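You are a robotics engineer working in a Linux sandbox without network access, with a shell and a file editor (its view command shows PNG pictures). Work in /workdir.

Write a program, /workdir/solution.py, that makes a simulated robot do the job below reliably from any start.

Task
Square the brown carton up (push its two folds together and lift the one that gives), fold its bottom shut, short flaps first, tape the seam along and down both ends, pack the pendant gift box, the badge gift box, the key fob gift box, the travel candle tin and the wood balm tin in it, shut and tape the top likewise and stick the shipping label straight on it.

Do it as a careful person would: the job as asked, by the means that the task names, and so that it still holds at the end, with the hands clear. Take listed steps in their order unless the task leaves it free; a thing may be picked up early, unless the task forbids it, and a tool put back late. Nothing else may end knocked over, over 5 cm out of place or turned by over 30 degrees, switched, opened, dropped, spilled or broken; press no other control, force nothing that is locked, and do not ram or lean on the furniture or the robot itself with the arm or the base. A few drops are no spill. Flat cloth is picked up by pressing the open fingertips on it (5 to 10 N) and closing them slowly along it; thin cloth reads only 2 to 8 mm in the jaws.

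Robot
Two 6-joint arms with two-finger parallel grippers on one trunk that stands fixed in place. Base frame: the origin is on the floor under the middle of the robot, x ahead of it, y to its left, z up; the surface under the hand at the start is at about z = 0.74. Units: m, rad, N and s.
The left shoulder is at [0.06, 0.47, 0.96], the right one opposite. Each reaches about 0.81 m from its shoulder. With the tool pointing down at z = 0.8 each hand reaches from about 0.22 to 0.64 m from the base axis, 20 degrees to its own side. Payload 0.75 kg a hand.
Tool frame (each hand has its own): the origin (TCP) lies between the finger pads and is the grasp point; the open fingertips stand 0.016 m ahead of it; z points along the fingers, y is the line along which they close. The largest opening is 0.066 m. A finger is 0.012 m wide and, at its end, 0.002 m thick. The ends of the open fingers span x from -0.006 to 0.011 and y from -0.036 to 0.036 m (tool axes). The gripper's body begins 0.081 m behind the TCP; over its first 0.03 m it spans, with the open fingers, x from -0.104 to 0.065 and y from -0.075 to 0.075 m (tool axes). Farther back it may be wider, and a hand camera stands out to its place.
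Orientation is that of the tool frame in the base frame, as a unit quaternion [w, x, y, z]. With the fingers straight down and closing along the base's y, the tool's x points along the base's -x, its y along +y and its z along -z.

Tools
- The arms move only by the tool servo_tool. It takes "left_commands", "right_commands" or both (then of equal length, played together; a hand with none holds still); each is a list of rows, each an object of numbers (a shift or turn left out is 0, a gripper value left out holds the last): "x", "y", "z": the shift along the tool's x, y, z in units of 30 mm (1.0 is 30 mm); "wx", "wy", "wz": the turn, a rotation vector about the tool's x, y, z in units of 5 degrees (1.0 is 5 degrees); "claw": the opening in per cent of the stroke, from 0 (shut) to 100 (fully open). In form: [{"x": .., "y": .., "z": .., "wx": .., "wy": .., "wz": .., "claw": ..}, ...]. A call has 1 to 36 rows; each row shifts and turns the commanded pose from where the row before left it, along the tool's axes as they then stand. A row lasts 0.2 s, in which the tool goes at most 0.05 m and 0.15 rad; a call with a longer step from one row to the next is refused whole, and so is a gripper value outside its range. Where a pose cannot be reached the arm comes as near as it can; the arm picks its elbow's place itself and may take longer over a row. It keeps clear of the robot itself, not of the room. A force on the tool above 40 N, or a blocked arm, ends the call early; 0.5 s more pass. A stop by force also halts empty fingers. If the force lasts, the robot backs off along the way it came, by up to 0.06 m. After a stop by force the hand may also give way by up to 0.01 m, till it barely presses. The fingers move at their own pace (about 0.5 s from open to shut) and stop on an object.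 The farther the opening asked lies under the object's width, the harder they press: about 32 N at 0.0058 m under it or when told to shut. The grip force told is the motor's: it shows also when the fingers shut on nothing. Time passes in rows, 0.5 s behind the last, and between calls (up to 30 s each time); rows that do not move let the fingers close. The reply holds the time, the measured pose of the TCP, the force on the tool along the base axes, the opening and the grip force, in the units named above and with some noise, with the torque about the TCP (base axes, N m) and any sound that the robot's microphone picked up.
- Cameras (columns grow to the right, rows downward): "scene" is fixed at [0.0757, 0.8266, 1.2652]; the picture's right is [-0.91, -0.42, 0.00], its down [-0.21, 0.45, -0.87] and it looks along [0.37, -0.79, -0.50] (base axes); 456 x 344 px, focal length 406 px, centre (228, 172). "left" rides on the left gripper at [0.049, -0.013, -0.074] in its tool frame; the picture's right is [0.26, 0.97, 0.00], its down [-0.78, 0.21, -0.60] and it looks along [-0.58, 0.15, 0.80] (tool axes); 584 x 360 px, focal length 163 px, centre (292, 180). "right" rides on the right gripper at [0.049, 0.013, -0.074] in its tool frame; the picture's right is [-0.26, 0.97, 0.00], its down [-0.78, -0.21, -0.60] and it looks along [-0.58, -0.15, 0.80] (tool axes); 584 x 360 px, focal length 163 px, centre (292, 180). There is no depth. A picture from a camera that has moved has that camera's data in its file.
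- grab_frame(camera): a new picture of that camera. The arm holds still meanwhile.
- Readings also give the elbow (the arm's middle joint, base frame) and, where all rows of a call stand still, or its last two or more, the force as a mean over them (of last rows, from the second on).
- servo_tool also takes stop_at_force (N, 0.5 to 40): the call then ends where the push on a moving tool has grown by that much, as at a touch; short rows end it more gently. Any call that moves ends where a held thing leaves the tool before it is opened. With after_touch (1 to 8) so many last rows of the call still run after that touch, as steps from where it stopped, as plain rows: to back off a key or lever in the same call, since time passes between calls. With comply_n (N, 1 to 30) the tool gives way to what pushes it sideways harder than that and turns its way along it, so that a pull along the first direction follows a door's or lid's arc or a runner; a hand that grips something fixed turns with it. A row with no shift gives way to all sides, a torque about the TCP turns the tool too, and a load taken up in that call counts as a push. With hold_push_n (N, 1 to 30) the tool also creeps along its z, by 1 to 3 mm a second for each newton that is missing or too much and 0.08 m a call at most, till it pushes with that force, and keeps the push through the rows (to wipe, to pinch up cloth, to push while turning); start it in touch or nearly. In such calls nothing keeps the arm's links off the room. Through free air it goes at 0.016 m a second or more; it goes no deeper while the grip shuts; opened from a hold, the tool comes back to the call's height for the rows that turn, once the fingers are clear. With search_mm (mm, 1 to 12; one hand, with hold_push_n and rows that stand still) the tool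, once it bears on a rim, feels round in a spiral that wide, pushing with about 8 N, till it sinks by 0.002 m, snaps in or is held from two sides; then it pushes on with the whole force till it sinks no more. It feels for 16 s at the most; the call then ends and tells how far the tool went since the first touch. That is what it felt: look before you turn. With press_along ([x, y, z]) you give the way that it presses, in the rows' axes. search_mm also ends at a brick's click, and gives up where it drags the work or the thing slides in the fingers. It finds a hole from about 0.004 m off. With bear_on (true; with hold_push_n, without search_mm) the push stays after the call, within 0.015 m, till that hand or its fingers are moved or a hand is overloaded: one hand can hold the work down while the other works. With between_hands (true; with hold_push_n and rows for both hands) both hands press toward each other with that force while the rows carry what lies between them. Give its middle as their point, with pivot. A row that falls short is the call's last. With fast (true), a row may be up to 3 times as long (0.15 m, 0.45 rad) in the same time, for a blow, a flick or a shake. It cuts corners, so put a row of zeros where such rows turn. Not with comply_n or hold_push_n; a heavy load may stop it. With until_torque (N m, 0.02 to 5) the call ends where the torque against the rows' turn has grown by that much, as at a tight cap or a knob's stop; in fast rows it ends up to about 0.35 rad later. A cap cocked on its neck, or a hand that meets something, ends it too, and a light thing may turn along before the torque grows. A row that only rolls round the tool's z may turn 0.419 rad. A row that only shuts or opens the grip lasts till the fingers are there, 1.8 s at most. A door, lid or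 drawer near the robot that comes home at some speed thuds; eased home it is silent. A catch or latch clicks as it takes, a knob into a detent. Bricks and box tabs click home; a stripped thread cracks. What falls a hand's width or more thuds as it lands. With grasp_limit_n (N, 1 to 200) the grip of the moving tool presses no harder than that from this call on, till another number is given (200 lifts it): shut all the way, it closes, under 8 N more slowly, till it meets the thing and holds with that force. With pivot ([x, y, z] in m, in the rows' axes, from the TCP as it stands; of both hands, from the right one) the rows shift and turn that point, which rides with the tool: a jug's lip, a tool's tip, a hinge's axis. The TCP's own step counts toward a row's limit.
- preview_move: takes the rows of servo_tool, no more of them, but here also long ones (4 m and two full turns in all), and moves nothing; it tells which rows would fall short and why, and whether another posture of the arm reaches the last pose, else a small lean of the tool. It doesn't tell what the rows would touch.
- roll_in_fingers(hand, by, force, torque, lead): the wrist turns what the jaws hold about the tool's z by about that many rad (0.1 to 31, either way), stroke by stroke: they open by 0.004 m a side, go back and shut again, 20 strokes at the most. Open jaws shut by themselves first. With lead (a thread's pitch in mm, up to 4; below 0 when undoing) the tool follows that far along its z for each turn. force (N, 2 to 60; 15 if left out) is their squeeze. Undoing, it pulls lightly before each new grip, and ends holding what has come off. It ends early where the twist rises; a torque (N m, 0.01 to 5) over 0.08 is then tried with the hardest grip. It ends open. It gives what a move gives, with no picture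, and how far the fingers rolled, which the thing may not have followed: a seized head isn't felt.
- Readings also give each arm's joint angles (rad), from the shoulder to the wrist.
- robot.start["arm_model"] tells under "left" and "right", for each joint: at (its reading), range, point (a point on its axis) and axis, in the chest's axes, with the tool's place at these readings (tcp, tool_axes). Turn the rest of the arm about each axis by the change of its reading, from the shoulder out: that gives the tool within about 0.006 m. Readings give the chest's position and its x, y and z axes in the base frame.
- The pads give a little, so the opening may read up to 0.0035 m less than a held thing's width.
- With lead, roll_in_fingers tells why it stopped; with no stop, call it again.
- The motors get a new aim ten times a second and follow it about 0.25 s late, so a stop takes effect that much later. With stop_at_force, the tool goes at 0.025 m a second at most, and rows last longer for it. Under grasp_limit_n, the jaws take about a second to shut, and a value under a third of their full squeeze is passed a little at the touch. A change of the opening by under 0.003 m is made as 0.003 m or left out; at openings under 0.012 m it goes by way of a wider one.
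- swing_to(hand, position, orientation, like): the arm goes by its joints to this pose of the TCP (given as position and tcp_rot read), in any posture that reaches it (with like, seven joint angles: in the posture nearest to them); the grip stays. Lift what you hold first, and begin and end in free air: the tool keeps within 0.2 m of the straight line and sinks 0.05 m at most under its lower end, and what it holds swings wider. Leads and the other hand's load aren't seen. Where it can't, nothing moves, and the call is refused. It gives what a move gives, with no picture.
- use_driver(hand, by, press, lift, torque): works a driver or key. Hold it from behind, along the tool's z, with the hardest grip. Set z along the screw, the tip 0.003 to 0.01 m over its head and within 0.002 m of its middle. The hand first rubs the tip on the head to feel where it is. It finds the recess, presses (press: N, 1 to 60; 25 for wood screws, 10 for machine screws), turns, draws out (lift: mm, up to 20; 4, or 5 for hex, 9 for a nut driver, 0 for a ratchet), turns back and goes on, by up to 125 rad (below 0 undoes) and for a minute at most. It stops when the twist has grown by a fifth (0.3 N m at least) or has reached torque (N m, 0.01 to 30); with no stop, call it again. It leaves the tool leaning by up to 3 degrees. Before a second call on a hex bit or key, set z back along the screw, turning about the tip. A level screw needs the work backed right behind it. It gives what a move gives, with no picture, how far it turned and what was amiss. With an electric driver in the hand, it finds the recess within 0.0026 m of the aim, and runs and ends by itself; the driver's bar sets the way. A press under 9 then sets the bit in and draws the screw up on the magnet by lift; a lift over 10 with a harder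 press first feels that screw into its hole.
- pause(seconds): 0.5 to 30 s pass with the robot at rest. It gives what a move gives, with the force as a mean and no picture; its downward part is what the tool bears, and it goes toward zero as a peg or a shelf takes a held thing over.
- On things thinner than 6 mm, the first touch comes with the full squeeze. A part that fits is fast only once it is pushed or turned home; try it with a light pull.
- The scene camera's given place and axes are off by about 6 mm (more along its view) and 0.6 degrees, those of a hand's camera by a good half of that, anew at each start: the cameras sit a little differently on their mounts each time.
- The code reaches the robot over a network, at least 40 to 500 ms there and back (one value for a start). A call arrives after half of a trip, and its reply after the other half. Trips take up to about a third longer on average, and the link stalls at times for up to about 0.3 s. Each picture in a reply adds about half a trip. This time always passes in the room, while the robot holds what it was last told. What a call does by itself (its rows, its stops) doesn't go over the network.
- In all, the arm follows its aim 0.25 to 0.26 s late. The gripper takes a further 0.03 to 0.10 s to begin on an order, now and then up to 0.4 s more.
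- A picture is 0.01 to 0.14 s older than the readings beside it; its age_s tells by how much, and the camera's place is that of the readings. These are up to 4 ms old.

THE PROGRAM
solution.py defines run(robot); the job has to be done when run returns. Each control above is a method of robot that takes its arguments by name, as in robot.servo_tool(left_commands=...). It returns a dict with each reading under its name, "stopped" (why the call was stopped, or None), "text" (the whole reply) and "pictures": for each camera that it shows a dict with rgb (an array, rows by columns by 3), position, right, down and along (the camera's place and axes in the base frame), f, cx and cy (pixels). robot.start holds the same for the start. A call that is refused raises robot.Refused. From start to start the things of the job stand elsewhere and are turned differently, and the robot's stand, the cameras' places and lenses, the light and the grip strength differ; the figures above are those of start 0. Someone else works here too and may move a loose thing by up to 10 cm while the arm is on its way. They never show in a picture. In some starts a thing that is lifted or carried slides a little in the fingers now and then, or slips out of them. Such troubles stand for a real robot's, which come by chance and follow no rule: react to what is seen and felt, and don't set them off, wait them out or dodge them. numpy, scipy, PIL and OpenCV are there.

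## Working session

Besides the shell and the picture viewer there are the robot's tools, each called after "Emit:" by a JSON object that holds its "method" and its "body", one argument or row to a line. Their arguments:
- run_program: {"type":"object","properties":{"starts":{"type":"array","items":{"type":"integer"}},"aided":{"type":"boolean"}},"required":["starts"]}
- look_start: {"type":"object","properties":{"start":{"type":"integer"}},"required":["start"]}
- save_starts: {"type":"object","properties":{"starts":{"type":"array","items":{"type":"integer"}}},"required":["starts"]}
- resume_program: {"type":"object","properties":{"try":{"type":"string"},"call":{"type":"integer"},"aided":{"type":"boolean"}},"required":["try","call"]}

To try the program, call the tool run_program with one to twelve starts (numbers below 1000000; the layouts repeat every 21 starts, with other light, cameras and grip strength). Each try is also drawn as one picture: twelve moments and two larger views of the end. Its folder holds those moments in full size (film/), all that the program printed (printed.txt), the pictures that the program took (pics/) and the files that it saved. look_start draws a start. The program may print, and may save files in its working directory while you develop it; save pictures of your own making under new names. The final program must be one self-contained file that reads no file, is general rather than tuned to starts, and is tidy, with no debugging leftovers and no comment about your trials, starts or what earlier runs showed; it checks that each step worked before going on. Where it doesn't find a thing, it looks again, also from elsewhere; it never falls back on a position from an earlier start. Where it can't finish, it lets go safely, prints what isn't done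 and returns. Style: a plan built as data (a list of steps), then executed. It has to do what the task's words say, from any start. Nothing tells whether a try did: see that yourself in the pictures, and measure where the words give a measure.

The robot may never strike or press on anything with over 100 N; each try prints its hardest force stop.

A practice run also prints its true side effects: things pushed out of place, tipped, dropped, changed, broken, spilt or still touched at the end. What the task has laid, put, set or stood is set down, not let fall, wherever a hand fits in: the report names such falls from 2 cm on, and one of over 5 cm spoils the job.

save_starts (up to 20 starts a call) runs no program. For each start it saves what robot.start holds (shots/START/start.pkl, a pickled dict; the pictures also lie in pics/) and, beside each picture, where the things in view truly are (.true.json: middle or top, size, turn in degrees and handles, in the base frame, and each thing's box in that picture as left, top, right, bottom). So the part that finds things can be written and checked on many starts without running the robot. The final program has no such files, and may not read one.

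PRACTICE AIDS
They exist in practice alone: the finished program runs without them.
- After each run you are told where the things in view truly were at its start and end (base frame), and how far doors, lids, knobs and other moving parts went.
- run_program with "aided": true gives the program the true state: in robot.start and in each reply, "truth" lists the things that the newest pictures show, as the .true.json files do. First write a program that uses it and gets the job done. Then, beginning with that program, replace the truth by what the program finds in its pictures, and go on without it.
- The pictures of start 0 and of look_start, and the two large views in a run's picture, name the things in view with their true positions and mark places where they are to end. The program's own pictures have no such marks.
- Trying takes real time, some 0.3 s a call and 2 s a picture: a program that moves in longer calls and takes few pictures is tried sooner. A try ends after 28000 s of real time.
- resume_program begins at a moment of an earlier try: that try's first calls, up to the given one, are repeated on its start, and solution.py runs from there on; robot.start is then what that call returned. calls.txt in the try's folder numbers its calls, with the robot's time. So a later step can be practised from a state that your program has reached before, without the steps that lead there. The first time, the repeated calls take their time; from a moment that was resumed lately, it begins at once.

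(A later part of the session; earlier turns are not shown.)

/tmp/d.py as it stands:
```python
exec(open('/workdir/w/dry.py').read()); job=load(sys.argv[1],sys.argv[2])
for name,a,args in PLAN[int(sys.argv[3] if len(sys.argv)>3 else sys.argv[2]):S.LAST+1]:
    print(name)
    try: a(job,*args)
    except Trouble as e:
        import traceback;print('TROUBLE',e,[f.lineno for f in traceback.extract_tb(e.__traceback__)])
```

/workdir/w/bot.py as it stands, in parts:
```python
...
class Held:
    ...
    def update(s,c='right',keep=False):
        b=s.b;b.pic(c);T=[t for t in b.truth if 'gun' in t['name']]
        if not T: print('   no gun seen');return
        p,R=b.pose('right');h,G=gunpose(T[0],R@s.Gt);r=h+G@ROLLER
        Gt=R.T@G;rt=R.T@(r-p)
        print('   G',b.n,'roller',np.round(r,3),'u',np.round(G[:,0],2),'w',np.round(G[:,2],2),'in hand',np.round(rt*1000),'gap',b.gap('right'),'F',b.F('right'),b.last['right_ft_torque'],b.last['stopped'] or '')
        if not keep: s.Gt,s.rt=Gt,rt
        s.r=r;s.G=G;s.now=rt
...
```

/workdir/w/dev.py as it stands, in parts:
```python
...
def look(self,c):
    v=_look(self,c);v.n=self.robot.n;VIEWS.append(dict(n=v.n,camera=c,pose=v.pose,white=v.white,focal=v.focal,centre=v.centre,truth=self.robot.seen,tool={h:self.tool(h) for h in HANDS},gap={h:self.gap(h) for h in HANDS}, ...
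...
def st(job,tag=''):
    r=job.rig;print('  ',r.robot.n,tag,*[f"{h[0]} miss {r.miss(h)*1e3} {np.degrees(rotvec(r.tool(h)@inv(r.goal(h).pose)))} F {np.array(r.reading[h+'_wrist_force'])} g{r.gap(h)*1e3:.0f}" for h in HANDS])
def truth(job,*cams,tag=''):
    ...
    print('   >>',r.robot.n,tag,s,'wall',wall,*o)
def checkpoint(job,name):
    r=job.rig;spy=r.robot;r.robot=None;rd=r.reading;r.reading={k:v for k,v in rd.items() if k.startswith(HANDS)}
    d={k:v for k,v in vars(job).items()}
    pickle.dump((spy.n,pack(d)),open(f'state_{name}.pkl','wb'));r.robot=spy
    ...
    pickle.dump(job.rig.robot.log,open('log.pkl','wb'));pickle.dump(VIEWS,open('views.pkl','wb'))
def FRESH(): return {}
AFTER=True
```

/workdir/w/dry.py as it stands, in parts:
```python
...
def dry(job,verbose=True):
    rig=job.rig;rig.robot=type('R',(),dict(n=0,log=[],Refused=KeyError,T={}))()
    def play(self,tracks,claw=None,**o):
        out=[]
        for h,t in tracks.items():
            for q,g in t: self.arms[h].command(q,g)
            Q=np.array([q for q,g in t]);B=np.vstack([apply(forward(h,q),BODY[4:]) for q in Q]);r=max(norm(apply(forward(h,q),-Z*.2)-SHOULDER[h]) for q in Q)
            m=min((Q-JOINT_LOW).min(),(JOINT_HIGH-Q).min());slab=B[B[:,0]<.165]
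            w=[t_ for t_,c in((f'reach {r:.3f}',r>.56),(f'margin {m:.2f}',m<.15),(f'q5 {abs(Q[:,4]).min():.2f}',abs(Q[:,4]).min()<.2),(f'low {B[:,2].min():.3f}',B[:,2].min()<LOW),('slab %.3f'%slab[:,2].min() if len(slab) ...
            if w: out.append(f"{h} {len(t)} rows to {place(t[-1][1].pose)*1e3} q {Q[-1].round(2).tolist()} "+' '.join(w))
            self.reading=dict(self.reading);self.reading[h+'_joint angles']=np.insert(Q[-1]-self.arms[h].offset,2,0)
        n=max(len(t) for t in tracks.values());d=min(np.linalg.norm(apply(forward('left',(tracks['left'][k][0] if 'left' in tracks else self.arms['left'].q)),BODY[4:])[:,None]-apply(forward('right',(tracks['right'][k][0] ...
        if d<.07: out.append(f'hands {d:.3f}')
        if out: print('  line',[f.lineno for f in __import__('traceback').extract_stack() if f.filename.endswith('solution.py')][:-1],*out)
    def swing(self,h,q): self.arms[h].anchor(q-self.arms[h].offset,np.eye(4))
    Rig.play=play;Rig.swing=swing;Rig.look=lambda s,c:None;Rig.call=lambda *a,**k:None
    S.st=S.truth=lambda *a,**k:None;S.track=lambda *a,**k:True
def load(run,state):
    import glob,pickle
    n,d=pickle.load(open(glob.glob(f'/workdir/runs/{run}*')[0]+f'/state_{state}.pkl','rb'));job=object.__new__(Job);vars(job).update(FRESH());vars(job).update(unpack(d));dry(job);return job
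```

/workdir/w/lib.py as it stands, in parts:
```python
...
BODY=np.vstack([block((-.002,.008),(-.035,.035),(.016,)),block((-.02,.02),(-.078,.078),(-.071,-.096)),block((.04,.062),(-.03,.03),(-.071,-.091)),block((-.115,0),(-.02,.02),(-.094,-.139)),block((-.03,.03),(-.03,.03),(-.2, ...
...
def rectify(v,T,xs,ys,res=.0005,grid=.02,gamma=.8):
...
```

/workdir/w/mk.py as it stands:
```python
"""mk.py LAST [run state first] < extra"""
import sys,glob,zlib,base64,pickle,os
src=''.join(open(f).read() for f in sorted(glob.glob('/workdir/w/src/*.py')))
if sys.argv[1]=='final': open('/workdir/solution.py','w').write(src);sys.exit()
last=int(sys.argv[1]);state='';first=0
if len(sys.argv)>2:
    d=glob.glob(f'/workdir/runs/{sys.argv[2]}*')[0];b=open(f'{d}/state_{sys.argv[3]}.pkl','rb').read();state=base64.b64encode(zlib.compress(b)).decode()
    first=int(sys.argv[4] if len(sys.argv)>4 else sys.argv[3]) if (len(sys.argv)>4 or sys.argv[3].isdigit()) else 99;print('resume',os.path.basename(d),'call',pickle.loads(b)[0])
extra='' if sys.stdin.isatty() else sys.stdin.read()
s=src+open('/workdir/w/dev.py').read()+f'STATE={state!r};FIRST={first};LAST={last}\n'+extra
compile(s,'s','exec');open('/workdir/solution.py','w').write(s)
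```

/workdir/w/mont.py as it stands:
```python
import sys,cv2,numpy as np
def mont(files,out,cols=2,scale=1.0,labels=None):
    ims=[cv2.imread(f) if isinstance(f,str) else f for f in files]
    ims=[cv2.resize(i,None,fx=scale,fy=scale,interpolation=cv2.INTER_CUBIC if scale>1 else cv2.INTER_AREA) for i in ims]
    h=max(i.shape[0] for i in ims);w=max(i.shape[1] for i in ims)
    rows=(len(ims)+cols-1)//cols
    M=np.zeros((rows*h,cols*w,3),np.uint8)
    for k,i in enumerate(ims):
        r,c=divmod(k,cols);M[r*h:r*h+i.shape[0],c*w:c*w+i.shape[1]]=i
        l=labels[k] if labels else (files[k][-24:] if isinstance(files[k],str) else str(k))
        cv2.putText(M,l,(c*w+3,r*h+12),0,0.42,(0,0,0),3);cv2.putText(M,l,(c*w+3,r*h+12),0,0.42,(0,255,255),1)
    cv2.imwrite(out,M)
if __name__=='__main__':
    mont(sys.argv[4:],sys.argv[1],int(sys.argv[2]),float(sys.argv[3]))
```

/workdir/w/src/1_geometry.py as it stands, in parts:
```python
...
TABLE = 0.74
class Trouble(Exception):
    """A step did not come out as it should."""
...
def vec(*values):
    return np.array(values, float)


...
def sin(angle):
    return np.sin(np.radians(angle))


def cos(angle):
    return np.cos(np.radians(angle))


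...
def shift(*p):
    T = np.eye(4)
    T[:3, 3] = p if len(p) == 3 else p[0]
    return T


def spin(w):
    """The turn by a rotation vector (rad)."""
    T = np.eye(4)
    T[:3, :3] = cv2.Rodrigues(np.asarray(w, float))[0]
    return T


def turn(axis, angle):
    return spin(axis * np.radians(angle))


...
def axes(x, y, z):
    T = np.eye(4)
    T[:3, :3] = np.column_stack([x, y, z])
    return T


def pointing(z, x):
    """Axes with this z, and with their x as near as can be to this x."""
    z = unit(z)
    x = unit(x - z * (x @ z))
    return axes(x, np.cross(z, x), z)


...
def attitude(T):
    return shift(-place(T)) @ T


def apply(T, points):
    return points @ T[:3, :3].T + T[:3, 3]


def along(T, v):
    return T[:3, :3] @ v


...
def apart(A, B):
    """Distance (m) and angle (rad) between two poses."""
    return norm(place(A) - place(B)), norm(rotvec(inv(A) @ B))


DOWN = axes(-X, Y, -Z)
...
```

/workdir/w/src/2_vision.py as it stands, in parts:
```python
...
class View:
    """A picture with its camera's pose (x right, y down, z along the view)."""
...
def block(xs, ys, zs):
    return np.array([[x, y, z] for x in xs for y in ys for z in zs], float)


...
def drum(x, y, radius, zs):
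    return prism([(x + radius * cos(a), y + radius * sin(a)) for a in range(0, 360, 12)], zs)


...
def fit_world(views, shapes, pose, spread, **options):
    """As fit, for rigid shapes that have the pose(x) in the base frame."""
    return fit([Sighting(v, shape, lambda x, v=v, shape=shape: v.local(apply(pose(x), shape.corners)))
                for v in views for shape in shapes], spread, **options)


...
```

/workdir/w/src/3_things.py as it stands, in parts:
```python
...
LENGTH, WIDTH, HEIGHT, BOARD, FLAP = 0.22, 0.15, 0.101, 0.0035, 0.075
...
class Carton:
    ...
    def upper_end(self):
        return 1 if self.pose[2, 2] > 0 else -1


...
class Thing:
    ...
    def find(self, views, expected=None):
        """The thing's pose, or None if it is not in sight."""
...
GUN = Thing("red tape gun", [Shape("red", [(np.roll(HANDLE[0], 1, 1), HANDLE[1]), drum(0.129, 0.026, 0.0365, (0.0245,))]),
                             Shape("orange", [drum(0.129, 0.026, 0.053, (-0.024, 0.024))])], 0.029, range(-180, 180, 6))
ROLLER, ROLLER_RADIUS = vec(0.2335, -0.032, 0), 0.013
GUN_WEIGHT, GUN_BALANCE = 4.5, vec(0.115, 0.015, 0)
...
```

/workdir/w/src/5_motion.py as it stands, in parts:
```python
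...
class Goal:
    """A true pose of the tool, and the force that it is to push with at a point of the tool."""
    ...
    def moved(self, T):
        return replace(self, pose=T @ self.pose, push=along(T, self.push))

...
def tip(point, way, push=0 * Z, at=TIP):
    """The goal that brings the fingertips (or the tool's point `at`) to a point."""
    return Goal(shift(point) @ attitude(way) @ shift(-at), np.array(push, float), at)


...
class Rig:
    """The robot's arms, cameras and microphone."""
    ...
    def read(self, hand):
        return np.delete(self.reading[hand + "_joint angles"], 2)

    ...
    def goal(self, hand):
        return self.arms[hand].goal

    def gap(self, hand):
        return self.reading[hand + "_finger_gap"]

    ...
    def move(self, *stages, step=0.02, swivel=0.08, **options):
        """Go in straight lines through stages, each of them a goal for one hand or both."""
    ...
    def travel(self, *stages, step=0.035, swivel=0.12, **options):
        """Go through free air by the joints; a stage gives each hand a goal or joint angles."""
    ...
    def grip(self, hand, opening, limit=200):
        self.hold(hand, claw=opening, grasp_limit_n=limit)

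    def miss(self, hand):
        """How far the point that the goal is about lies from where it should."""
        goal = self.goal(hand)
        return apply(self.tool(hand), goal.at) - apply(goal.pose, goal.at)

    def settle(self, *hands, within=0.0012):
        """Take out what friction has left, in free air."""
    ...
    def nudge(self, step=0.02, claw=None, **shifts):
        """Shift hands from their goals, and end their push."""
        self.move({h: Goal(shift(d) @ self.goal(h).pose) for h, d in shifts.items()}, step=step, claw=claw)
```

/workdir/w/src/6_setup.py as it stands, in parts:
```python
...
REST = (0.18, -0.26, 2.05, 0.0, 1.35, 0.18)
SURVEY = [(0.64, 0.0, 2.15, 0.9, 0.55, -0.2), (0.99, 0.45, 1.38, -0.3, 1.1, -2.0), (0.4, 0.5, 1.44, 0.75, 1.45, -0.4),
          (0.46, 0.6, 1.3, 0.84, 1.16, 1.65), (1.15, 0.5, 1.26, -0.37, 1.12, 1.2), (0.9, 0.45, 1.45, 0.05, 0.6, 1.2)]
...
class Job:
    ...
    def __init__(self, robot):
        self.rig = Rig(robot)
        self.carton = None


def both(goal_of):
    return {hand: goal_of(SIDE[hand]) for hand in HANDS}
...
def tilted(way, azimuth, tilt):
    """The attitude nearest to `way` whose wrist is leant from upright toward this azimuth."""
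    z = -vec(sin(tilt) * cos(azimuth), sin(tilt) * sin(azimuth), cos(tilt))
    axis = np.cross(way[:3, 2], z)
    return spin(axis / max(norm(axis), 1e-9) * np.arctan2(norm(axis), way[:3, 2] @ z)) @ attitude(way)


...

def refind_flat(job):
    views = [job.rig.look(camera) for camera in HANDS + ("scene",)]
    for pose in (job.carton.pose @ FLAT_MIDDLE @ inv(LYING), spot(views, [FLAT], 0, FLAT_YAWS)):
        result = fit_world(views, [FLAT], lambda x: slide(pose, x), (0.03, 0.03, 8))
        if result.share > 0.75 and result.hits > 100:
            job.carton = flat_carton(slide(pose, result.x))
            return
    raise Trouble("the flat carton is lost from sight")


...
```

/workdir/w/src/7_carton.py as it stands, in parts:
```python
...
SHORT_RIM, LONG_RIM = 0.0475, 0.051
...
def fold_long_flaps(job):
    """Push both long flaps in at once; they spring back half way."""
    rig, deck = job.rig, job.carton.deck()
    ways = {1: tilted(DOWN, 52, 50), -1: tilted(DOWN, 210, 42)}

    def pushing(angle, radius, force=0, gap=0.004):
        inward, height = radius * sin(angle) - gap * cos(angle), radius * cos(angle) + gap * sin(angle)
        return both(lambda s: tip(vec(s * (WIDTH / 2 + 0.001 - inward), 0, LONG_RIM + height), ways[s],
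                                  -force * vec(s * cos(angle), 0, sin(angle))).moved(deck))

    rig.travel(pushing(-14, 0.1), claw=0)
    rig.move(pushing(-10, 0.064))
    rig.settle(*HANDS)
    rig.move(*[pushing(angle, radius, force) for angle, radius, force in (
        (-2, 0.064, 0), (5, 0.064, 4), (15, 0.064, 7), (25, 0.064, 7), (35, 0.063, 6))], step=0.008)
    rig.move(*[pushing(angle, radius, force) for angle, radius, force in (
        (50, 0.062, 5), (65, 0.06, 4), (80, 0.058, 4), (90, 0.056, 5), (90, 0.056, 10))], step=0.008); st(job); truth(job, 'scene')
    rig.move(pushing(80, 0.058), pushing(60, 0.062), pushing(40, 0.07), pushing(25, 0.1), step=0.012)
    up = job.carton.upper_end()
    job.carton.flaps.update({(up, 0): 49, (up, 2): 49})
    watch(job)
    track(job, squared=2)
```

```bash
cd /workdir; python3 - <<'E'
p='w/src/7_carton.py';s=open(p).read()
s=s.replace("; st(job); truth(job, 'scene')","");open(p,'w').write(s)
p='w/src/6_setup.py';s=open(p).read()
s=s.replace("; st(job); truth(job, 'scene')","")
s=s.replace("""        self.carton = None
""","""        self.carton = None
        self.places = {}
        self.gun_in_tool = None
""")
s=s.replace('''def refind_flat''','''def approach(job, hand, thing, above):
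    """Bring the hand to above(pose) of a thing that may have been moved; returns its pose."""
    rig, pose = job.rig, job.places.get(thing.name)
    lookouts = [REST] + SURVEY
    for _ in range(len(lookouts) + 3):
        if pose is not None:
            rig.travel({hand: above(pose)}, claw=100)
            found = thing.find([rig.look(hand)], pose)
            if found is not None and apart(found, pose)[0] < 0.012:
                job.places[thing.name] = found
                return found
            pose = found
        if pose is None and lookouts:
            rig.travel({hand: lookouts.pop(0)}, claw=100)
            pose = thing.find([rig.look(hand), rig.look("scene")])
    raise Trouble(f"the {thing.name} is not to be found")


def refind_flat''')
open(p,'w').write(s)
open('w/src/8_taping.py','w').write('''

# ---------------------------------------------------------------- taping

GRIP = shift(0.05, 0, -0.005) @ axes(X, -Y, -Z) @ turn(Y, 35)
GUN_HULL = np.vstack([drum(*ROLLER[:2], ROLLER_RADIUS, (-0.029, 0.025))[0], drum(0.129, 0.026, 0.053, (-0.024, 0.024))[0],
                      block((0.06, 0.2), (-0.02, 0.03), (-0.029,))])
TOP, END = LONG_RIM + BOARD / 2, (LENGTH + BOARD) / 2


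def gun_goal(job, gun, push=0 * Z):
    """The right hand's goal that puts the gun at this pose."""
    return Goal(gun @ inv(job.gun_in_tool), np.array(push, float), apply(job.gun_in_tool, ROLLER))


def reared(lying, t, lift=0):
    """The gun on its way from lying flat (t = 0) to standing on its roller (t = 1)."""
    gun = lying @ shift(ROLLER) @ turn(Y, 45 * t) @ turn(X, 55 * t * t) @ shift(-ROLLER)
    return shift(0, 0, TABLE + lift - apply(gun, GUN_HULL)[:, 2].min()) @ gun


def see_gun(job, cameras=("right",)):
    """Bring the gun's pose in the hand up to date."""
    rig = job.rig
    views = [rig.look(camera) for camera in cameras]
    tool, known = rig.tool("right"), job.gun_in_tool

    def held(x):
        return nudge(x) @ known

    result = fit_world(views, GUN.shapes, lambda x: tool @ held(x), (0.003, 0.001, 0.003, 0.02, 0.1, 0.02), reaches=(24, 16, 10, 6, 4, 4))
    print('      gun', result.x[:3] * 1e3, np.degrees(result.x[3:]), '+-', np.degrees(result.spread[3:]), result.hits, '%.2f' % result.share)
    if result.share < 0.5:
        raise Trouble("the tape gun is not in the hand as it should be")
    job.gun_in_tool = held(result.x)


def take_gun(job):
    """Grip the handle and rear the gun up on its roller, since it would twist out if lifted flat."""
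    rig, arm = job.rig, job.rig.arms["right"]
    lying = approach(job, "right", GUN, lambda pose: Goal(shift(0.09 * Z) @ pose @ GRIP))
    job.gun_in_tool = inv(GRIP)
    rig.move({"right": Goal(shift(0.03 * Z) @ lying @ GRIP)}, claw=62)
    rig.settle("right")
    rig.move({"right": Goal(lying @ GRIP)}, step=0.01)
    rig.settle("right")
    rig.grip("right", 0)
    if not 0.015 < rig.gap("right") < 0.026:
        raise Trouble("the hand has missed the tape gun")
    job.gun_in_tool = inv(rig.tool("right")) @ lying; gun(job, 'right'); see_gun(job); gun(job)
    arm.weight, arm.weight_at = GUN_WEIGHT / 2, apply(job.gun_in_tool, GUN_BALANCE)
    rig.move(*[{"right": gun_goal(job, reared(lying, t, 0.002 * t))} for t in np.linspace(0.1, 1, 10)], swivel=0.05)
    arm.weight = GUN_WEIGHT
    rig.move({"right": gun_goal(job, reared(lying, 1, 0.05))})
    see_gun(job); gun(job)


def rolling(job, along_seam, height, lean, facing=90, force=0, drag=0):
    """The goal with the roller on a point of the seam whose surface faces this way.

    `facing` is 0 on the first end wall, 90 on top and 180 on the last; `lean` tips the handle ahead.
    """
    deck = job.carton.deck()
    normal, ahead = vec(0, -cos(facing), sin(facing)), vec(0, sin(facing), cos(facing))
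    roller = vec(0, along_seam, height) + normal * ROLLER_RADIUS
    gun = deck @ shift(roller) @ turn(X, -lean) @ axes(-Z, -Y, -X) @ shift(-ROLLER)
    return {"right": gun_goal(job, gun, along(deck, drag * ahead - force * normal))}


def hold_seam(job):
    """Press both long flaps down, one with each finger of the left hand."""
    rig, deck = job.rig, job.carton.deck()

    def holding(height, force=0):
        way = pointing(vec(0, -sin(36), -cos(36)), Y)
        return {"left": tip(vec(0, 0.07, TOP + height), way, -Z * force).moved(deck)}

    rig.travel(holding(0.1), claw=90)
    rig.move(holding(0.06))
    rig.settle("left")
    rig.move(holding(0.04, 4), holding(0.002, 12), holding(0.002, 22), step=0.008)
    up = job.carton.upper_end()
    job.carton.flaps.update({(up, 0): 90, (up, 2): 90})


def hold_flap(job):
    """Move the left hand out of the gun's way, to press on the far flap alone."""
    rig, deck = job.rig, job.carton.deck()

    def holding(height, force=0):
        way = pointing(tilted(DOWN, 50, 48)[:3, 2], -X)
        return {"left": tip(vec(0.058, 0.02, TOP + height), way, -Z * force).moved(deck)}

    rig.nudge(left=along(deck, vec(0, 0, 0.001)))
    rig.nudge(left=along(deck, vec(0.01, 0.03, 0.05)))
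    rig.travel(holding(0.05), claw=0)
    rig.move(holding(0.002), holding(0.002, 18), step=0.012)
''')
p='w/dev.py';s=open(p).read()
s=s.replace("def checkpoint(job","""def gun(job,*cams,tag=''):
    from scipy.optimize import least_squares
    r=job.rig
    for c in cams: r.look(c)
    t=r.robot.T.get('red tape gun')
    if not t or t['n']<r.robot.n-2: print('   no gun');return
    est=r.tool('right')@job.gun_in_tool;c,h=np.array(t['centre']),np.array(t['handles'][0])
    def res(w):
        G=spin(w)@attitude(est);return np.r_[(along(G,vec(.0938,.0169,0))-(c-h))*1000,np.degrees(np.arccos(np.clip(G[2,2],-1,1)))-t['tilt'],w*2]
    G=shift(h)@spin(least_squares(res,np.zeros(3)).x)@attitude(est);D=inv(job.carton.deck());L=D@G
    print('   G',r.robot.n,tag,'roller',(apply(L,ROLLER)-Z*TOP)*1e3,'est-true',(apply(D@est,ROLLER)-apply(L,ROLLER))*1e3,'tau %.0f lean %.0f yaw %.0f'%(np.degrees(np.arctan2(-L[1,0],-L[2,0])),np.degrees(np.arcsin(L[2,2])),np.degrees(np.arcsin(L[1,2]))),'miss',along(D,r.miss('right'))*1e3,'F',along(D,np.array(r.reading['right_wrist_force'])),'g%.1f'%(r.gap('right')*1e3))
    job.truegun=G
def checkpoint(job""").replace("def FRESH(): return {}","def FRESH(): return dict(places={},gun_in_tool=None)")
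open(p,'w').write(s)
p='w/dry.py';s=open(p).read()
s=s.replace("S.st=S.truth=lambda","S.approach=lambda job,hand,th,above: (job.rig.travel({hand:above(NOM[th.name])}),NOM[th.name])[1];Rig.gap=lambda s,h:.02\n    S.st=S.truth=S.gun=S.see_gun=S.checkpoint=lambda")
s=s.replace("LOW=.77","LOW=.77;NOM={'red tape gun':shift(.357,-.308,.769)@turn(Z,5)}")
open(p,'w').write(s)
E
cat > /tmp/e.py <<'E'
def extra(job):
    rig=job.rig
    hold_seam(job);st(job);truth(job,'scene')
    take_gun(job)
    rig.move(rolling(job,-.17,TOP-.03,0),step=.025);see_gun(job);gun(job,'scene')
    rig.look('left')
    rig.move(rolling(job,-END-.025,TOP-.047,-50,0));see_gun(job);gun(job,'scene');rig.look('left')
    checkpoint(job,'wall')
E
python3 w/mk.py 5 065 6 </tmp/e.py; echo "
if hasattr(S,'extra'):
    try: S.extra(job)
    except Trouble as e:
        import traceback;print('TROUBLE',e,[f.lineno for f in traceback.extract_tb(e.__traceback__)])" >> /tmp/d.py; python3 /tmp/d.py 065 6 | cut -c1-250
```

```text
resume 065_start14 call 111
  line [1259, 1094] right 30 rows to [ 477.6 -307.   911.9] q [0.07, 0.36, 1.77, 0.85, 1.11, -2.95] margin 0.02
  line [1259, 1096] right 3 rows to [ 477.6 -307.   959.9] q [0.07, 0.29, 1.71, 0.8, 1.2, -2.84] margin 0.14
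  line [1262] right 11 rows to [ 636.8 -289.8  965.2] q [0.0, 0.72, 1.21, 1.3, 1.18, -0.85] far 0.72
```

```bash
cd /workdir; sed -i 's/gun = lying @ shift(ROLLER) @ turn(Y, 45 \* t)/gun = lying @ shift(ROLLER) @ turn(Z, -20 * t) @ turn(Y, 45 * t)/' w/src/8_taping.py; python3 w/mk.py 5 065 6 </tmp/e.py; cat >> /tmp/d.py <<'E'
if len(sys.argv)>4: print(apply(job.rig.goal('right').pose,BODY).round(3)[4::4]*1e3)
E
python3 /tmp/d.py 065 6 6 1| cut -c1-250; python3 - <<'E'
exec(open('/workdir/w/lib.py').read())
ims=[]
for s in (0,1,2,3,4,7,14):
    d=pickle.load(open(f'shots/{s}/start.pkl','rb'))
    v=View(d['pictures']['scene'])
    ims.append(rectify(v,shift(0,0,TABLE)@turn(Z,90),(-.6,.6),(-.95,-.15),res=.003,grid=.1))
mont(ims,'w/a.png',4,1,['0','1','2','3','4','7','14'])
E
```

```text
resume 065_start14 call 111
  line [1262] right 11 rows to [ 636.8 -289.8  965.2] q [0.0, 0.72, 1.21, 1.3, 1.18, -0.85] far 0.72
[[ 670. -389.  942.]
 [ 637. -388.  921.]
 [ 598. -365.  947.]
 [ 579. -364.  936.]
 [ 719. -387. 1045.]
 [ 621. -383.  985.]
 [ 623. -483. 1032.]]
```

View /workdir/w/a.png

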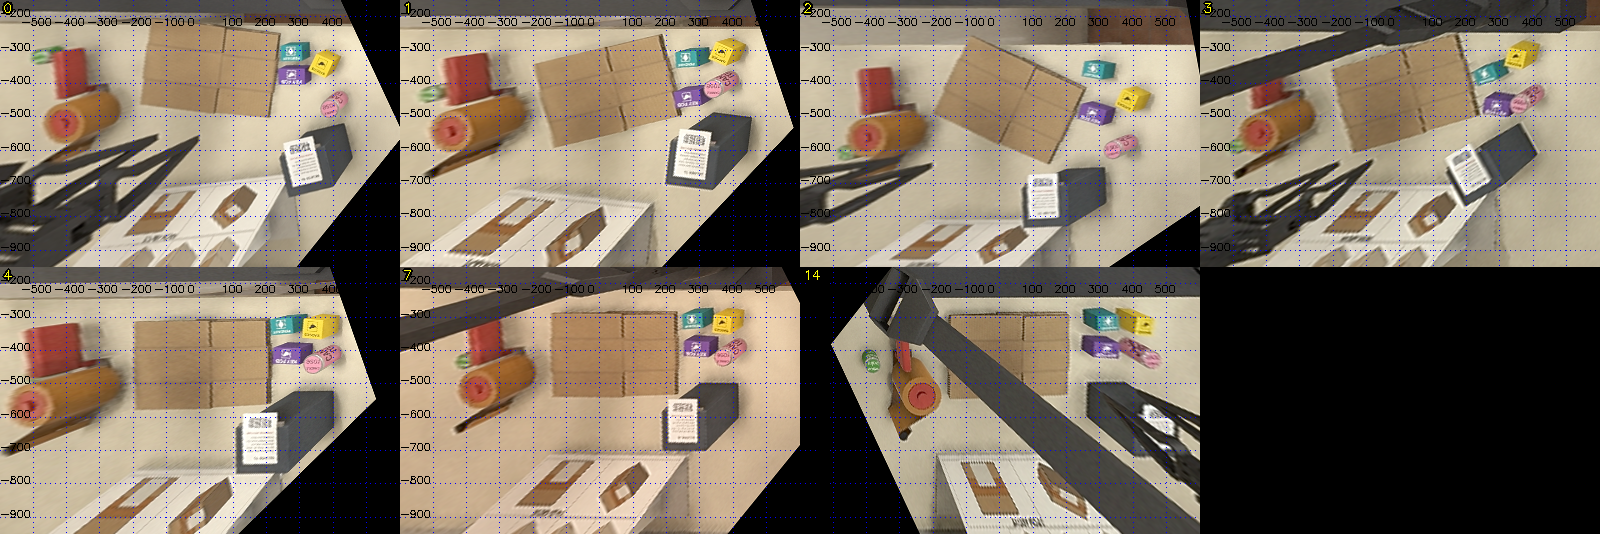

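Emit:
{"method": "resume_program", "body": {
  "try": "065_start14",
  "call": 111,
  "aided": true
}}

```text
start 14: the program ran to its end; ended at 255 s after 17 calls; force stops 0; side effects: order carton back bottom is still touched; order carton front bottom is still touched; order gun is still touched; picture: runs/066_start14/film.png
truly, at the start (base frame, m): brown carton middle [0.425, 0.105, 0.742], turned -90.0 degrees; pendant gift box middle [0.31, 0.295, 0.753], turned -86.0 degrees; brown carton inside top [0.38, 0.105, 0.818], turned -90.0 degrees; badge gift box middle [0.315, 0.39, 0.756], turned -96.0 degrees; key fob gift box middle [0.395, 0.3, 0.751], turned -93.0 degrees; travel candle tin middle [0.405, 0.4, 0.759], turned -90.0 degrees; wood balm tin middle [0.435, -0.39, 0.752], turned -90.0 degrees; shipping label middle [0.54, 0.34, 0.815], turned -90.0 degrees; brown carton back bottom flap middle [0.336, -0.045, 0.751], turned to 0.0 degrees (shut 90.0, open 0.0); brown carton right bottom flap middle [0.34, -0.08, 0.744], turned to -0.0 degrees (shut 90.0, open 0.0); brown carton front bottom flap middle [0.336, 0.105, 0.742], turned to 0.0 degrees (shut 90.0, open 0.0); brown carton back wall middle [0.425, -0.045, 0.751], turned to 178.0 degrees (shut 90.0, open 0.0); brown carton left bottom flap middle [0.34, 0.14, 0.748], turned to 0.0 degrees (shut 90.0, open 0.0); brown carton left wall middle [0.425, 0.14, 0.748], turned to 2.0 degrees (shut 90.0, open 0.0); brown carton back top flap middle [0.514, -0.045, 0.751], turned to 0.0 degrees (shut 90.0, open 0.0); label feeder middle [0.566, 0.34, 0.777], turned -90.0 degrees
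truly, at the end (base frame, m): brown carton middle [0.357, -0.13, 0.866], turned -45.0 degrees; pendant gift box middle [0.31, 0.295, 0.753], turned -86.0 degrees; brown carton inside top [0.411, -0.075, 0.911], turned -45.0 degrees; badge gift box middle [0.315, 0.39, 0.756], turned -96.0 degrees; key fob gift box middle [0.395, 0.3, 0.751], turned -93.0 degrees; travel candle tin middle [0.405, 0.4, 0.759], turned -90.0 degrees; wood balm tin middle [0.435, -0.39, 0.752], turned -90.0 degrees; shipping label middle [0.54, 0.34, 0.815], turned -90.0 degrees; brown carton left bottom flap middle [0.359, -0.027, 0.909], turned to 95.7 degrees (shut 90.0, open 0.0); red tape gun middle [0.448, -0.283, 0.769], turned 5.0 degrees; brown carton left wall middle [0.334, 0.001, 0.866], turned to 87.4 degrees (shut 90.0, open 0.0); brown carton front bottom flap middle [0.384, -0.103, 0.917], turned to 90.4 degrees (shut 90.0, open 0.0); brown carton back bottom flap middle [0.443, -0.052, 0.917], turned to 90.5 degrees (shut 90.0, open 0.0); brown carton back wall middle [0.469, -0.025, 0.866], turned to 92.6 degrees (shut 90.0, open 0.0); brown carton right bottom flap middle [0.467, -0.128, 0.91], turned to 95.4 degrees (shut 90.0, open 0.0); brown carton left top flap middle [0.334, 0.001, 0.781], turned to 0.0 degrees (shut 90.0, open 0.0)
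truly, parts that move: brown carton back bottom flap turns from 90 (shut) to 0 (open) degrees: 0 at the start, 0 to 90.5 on the way, 90.5 at the end; brown carton right bottom flap turns from 90 (shut) to 0 (open) degrees: -0 at the start, -0 to 95.4 on the way, 95.4 at the end; brown carton front bottom flap turns from 90 (shut) to 0 (open) degrees: 0 at the start, 0 to 90.5 on the way, 90.4 at the end; brown carton back wall turns from 90 (shut) to 0 (open) degrees: 178 at the start, 91.3 to 178 on the way, 92.6 at the end; brown carton left bottom flap turns from 90 (shut) to 0 (open) degrees: 0 at the start, 0 to 95.8 on the way, 95.7 at the end; brown carton left wall turns from 90 (shut) to 0 (open) degrees: 2 at the start, 2 to 88.7 on the way, 87.4 at the end; brown carton back top flap turns from 90 (shut) to 0 (open) degrees: 0 at the start, -1.9 to 0.7 on the way, 0.3 at the end; brown carton right wall turns from 90 (shut) to 0 (open) degrees: 88.7 at the start, 87.4 to 88.7 on the way, 87.4 at the end
   114  l miss [-1.9  0.2 -1. ] [ 0.  -0.  -0.1] F [-1.8 -0.6 33.8] g58 r miss [-1.9 -1.2  1.1] [-0.1 -0.  -0. ] F [4.2 1.8 0.8] g0
   >> 115  c [412.4 -77.4 866. ] yaw 44.4 est-true [-1.9  5.6 -0. ] [ 0.  -0.4  0.7] wall 87.4 lb 96 fb 90 bb 90 rb 95
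   G 126  roller [ -49.2 -300.6 -149.8] est-true [7.3 2.3 0. ] tau 90 lean 90 yaw -0 miss [-0.6 -0.3 -0.1] F [ 1.1  1.1 -0.8] g21.8
      gun [ 0.6 -0.5 -0.9] [-0.2 -0.2  0.5] +- [0.9 1.1 0.6] 23 0.48
FAILED at call 127 Trouble the tape gun is not in the hand as it should be ['extra:1259', 'take_gun:1092', 'see_gun:1076']
   >> 128  c [412.6 -77.5 866. ] yaw 44.5 est-true [-2.1  5.6 -0. ] [-0.  -0.3  0.7] wall 87.4 lb 96 fb 90 bb 90 rb 95
```

```bash
cd /workdir; ls; ls w w/src; wc -l w/src/*; cat w/mk.py; cat w/dev.py
```

```text
pics
runs
shots
solution.py
start0
w
w:
a.png
b.png
base.py
bot.py
c.png
c1.py
c2.py
c3.py
c4.py
c5.py
c6.py
c7.py
c8.py
c9.py
camfit.pkl
dev.py
dry.py
g.py
lib.py
mk.py
mk.sh
mont.py
r.py
rect.py
s1.py
s2.py
s3.py
src
stiff.py
t1.py
t2.py
t3.py
t4.py
truth.py
v.py
vis.py

w/src:
1_geometry.py
2_vision.py
3_things.py
4_calibration.py
5_motion.py
6_setup.py
7_carton.py
8_taping.py
9_plan.py
  174 w/src/1_geometry.py
  225 w/src/2_vision.py
  109 w/src/3_things.py
   50 w/src/4_calibration.py
  201 w/src/5_motion.py
  180 w/src/6_setup.py
  103 w/src/7_carton.py
   97 w/src/8_taping.py
   23 w/src/9_plan.py
 1162 total
"""mk.py LAST [run state first] < extra"""
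import sys,glob,zlib,base64,pickle,os
src=''.join(open(f).read() for f in sorted(glob.glob('/workdir/w/src/*.py')))
if sys.argv[1]=='final': open('/workdir/solution.py','w').write(src);sys.exit()
last=int(sys.argv[1]);state='';first=0
if len(sys.argv)>2:
    d=glob.glob(f'/workdir/runs/{sys.argv[2]}*')[0];b=open(f'{d}/state_{sys.argv[3]}.pkl','rb').read();state=base64.b64encode(zlib.compress(b)).decode()
    first=int(sys.argv[4] if len(sys.argv)>4 else sys.argv[3]) if (len(sys.argv)>4 or sys.argv[3].isdigit()) else 99;print('resume',os.path.basename(d),'call',pickle.loads(b)[0])
extra='' if sys.stdin.isatty() else sys.stdin.read()
s=src+open('/workdir/w/dev.py').read()+f'STATE={state!r};FIRST={first};LAST={last}\n'+extra
compile(s,'s','exec');open('/workdir/solution.py','w').write(s)

# ======== development tail
import pickle, base64, zlib, traceback
np.set_printoptions(suppress=True,linewidth=200,precision=1)
class Spy:
    def __init__(s,r,n=0): s.r=r;s.n=n;s.start=r.start;s.Refused=r.Refused;s.T={};s.seen=[];s.log=[]
    def __getattr__(s,k):
        def f(**a):
            s.n+=1
            o=getattr(s.r,k)(**a)
            for l in o['text'].splitlines():
                if l.startswith('heard') and HEAR: print('    #',s.n,l)
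                elif 'short' in l or 'meet' in l: print('    #',s.n,'TEXT',l[:200])
            if o.get('stopped'): print('    #',s.n,'STOP',o['stopped'])
            if o.get('truth'): s.seen=o['truth'];s.T.update({t['name']:dict(t,n=s.n) for t in o['truth']})
            return o
        return f
HEAR=True
_play=Rig.play
def play(self,tracks,claw=None,**o):
    _play(self,tracks,claw,**o)
    for h in tracks:
        a=self.arms[h];self.robot.log.append(dict(n=self.robot.n,h=h,q=a.q,got=self.joints(h),slack=a.slack,trim=a.trim.copy(),push=a.goal.push,w=a.weight,F=self.reading[h+'_wrist_force'],sent=inverse(h,a.sent,a.q)+a.offset))
Rig.play=play
_look=Rig.look
def look(self,c):
    v=_look(self,c);v.n=self.robot.n;VIEWS.append(dict(n=v.n,camera=c,pose=v.pose,white=v.white,focal=v.focal,centre=v.centre,truth=self.robot.seen,tool={h:self.tool(h) for h in HANDS},gap={h:self.gap(h) for h in HANDS},rgb=v.rgb));return v
Rig.look=look;VIEWS=[]
PARTS={'':(0,-.076,0),'back wall':(0,.076,0),'left wall':(.11,0,0),'right wall':(-.11,0,0)}
for e,s_ in(('bottom',-1),('top',1)): PARTS.update({f'front {e} flap':(0,-.076,s_*.051),f'back {e} flap':(0,.076,s_*.051),f'left {e} flap':(.11,0,s_*.047),f'right {e} flap':(-.11,0,s_*.047)})
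def st(job,tag=''):
    r=job.rig;print('  ',r.robot.n,tag,*[f"{h[0]} miss {r.miss(h)*1e3} {np.degrees(rotvec(r.tool(h)@inv(r.goal(h).pose)))} F {np.array(r.reading[h+'_wrist_force'])} g{r.gap(h)*1e3:.0f}" for h in HANDS])
def truth(job,*cams,tag=''):
    r=job.rig;n0=r.robot.n
    for c in cams: r.look(c)
    T={k:t for k,t in r.robot.T.items() if t['n']>(n0 if cams else n0-4)};o=[];P=[];Q=[];wall=None
    for n,t in T.items():
        k=n[13:]
        if n.startswith('brown carton') and k in PARTS:
            P.append(PARTS[k]);Q.append(t['pivot'] if 'flap' in k else t['centre'])
            if 'flap' in k and abs(t['now'])>1.5: o.append(''.join(w[0] for w in k.split()[:2])+' %.0f'%t['now'])
            if 'wall' in k: wall=t['now'] if 'back' not in k else 180-t['now']
    s=''
    if wall is not None and wall>80 and wall<100 and len(P)>2:
        P,Q=np.array(P),np.array(Q);M=np.eye(4);M[:3,:3]=Rotation.align_vectors(Q-Q.mean(0),P-P.mean(0))[0].as_matrix();M[:3,3]=Q.mean(0)-M[:3,:3]@P.mean(0);job.true=M
        s=f'c {place(M)*1e3} yaw {heading(M[:3,0])-90:.1f}'
        if job.carton: s+=f' est-true {(place(job.carton.pose)-place(M))*1e3} {np.degrees(rotvec(job.carton.pose@inv(M)))}'
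    elif 'brown carton' in T:
        t=T['brown carton'];s=f"front {t['centre']} yaw {t['yaw']+90} tilt {t['tilt']}"
        if job.carton: s+=f" est {apply(job.carton.pose,vec(0,-.076,0))*1e3} {heading(job.carton.pose[:3,0])-90:.1f} {job.carton.squared:.0f}"
    print('   >>',r.robot.n,tag,s,'wall',wall,*o)
def gun(job,*cams,tag=''):
    from scipy.optimize import least_squares
    r=job.rig
    for c in cams: r.look(c)
    t=r.robot.T.get('red tape gun')
    if not t or t['n']<r.robot.n-2: print('   no gun');return
    est=r.tool('right')@job.gun_in_tool;c,h=np.array(t['centre']),np.array(t['handles'][0])
    def res(w):
        G=spin(w)@attitude(est);return np.r_[(along(G,vec(.0938,.0169,0))-(c-h))*1000,np.degrees(np.arccos(np.clip(G[2,2],-1,1)))-t['tilt'],w*2]
    G=shift(h)@spin(least_squares(res,np.zeros(3)).x)@attitude(est);D=inv(job.carton.deck());L=D@G
    print('   G',r.robot.n,tag,'roller',(apply(L,ROLLER)-Z*TOP)*1e3,'est-true',(apply(D@est,ROLLER)-apply(L,ROLLER))*1e3,'tau %.0f lean %.0f yaw %.0f'%(np.degrees(np.arctan2(-L[1,0],-L[2,0])),np.degrees(np.arcsin(L[2,2])),np.degrees(np.arcsin(L[1,2]))),'miss',along(D,r.miss('right'))*1e3,'F',along(D,np.array(r.reading['right_wrist_force'])),'g%.1f'%(r.gap('right')*1e3))
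    job.truegun=G
def checkpoint(job,name):
    r=job.rig;spy=r.robot;r.robot=None;rd=r.reading;r.reading={k:v for k,v in rd.items() if k.startswith(HANDS)}
    d={k:v for k,v in vars(job).items()}
    pickle.dump((spy.n,pack(d)),open(f'state_{name}.pkl','wb'));r.robot=spy
def pack(o):
    if isinstance(o,dict): return {k:pack(v) for k,v in o.items()}
    if isinstance(o,(list,tuple)): return type(o)(pack(v) for v in o)
    if type(o).__name__ in globals() and hasattr(o,'__dict__') and not isinstance(o,type): return {'__c':type(o).__name__,**pack(vars(o))}
    return o
def unpack(o):
    if isinstance(o,dict):
        d={k:unpack(v) for k,v in o.items() if k!='__c'}
        if '__c' not in o: return d
        x=object.__new__(globals()[o['__c']]);vars(x).update(d);return x
    if isinstance(o,(list,tuple)): return type(o)(unpack(v) for v in o)
    return o
def run(robot):
    if STATE:
        n,d=pickle.loads(zlib.decompress(base64.b64decode(STATE)));job=object.__new__(Job);vars(job).update(FRESH());vars(job).update(unpack(d));job.rig.robot=Spy(robot,n)
    else: job=Job(Spy(robot))
    try:
        for number,(name,action,arguments) in list(enumerate(PLAN))[FIRST:LAST+1]:
            action(job,*arguments);print(f'[{number}] {name}: done, call {job.rig.robot.n}, t {job.rig.reading.get("clock")}');checkpoint(job,number+1)
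            if AFTER: truth(job)
        if 'extra' in globals(): extra(job)
    except Exception as e: print('FAILED at call',job.rig.robot.n,type(e).__name__,e,[f'{f.name}:{f.lineno}' for f in traceback.extract_tb(e.__traceback__)[1:]]);truth(job,'scene')
    pickle.dump(job.rig.robot.log,open('log.pkl','wb'));pickle.dump(VIEWS,open('views.pkl','wb'))
def FRESH(): return dict(places={},gun_in_tool=None)
AFTER=True
```

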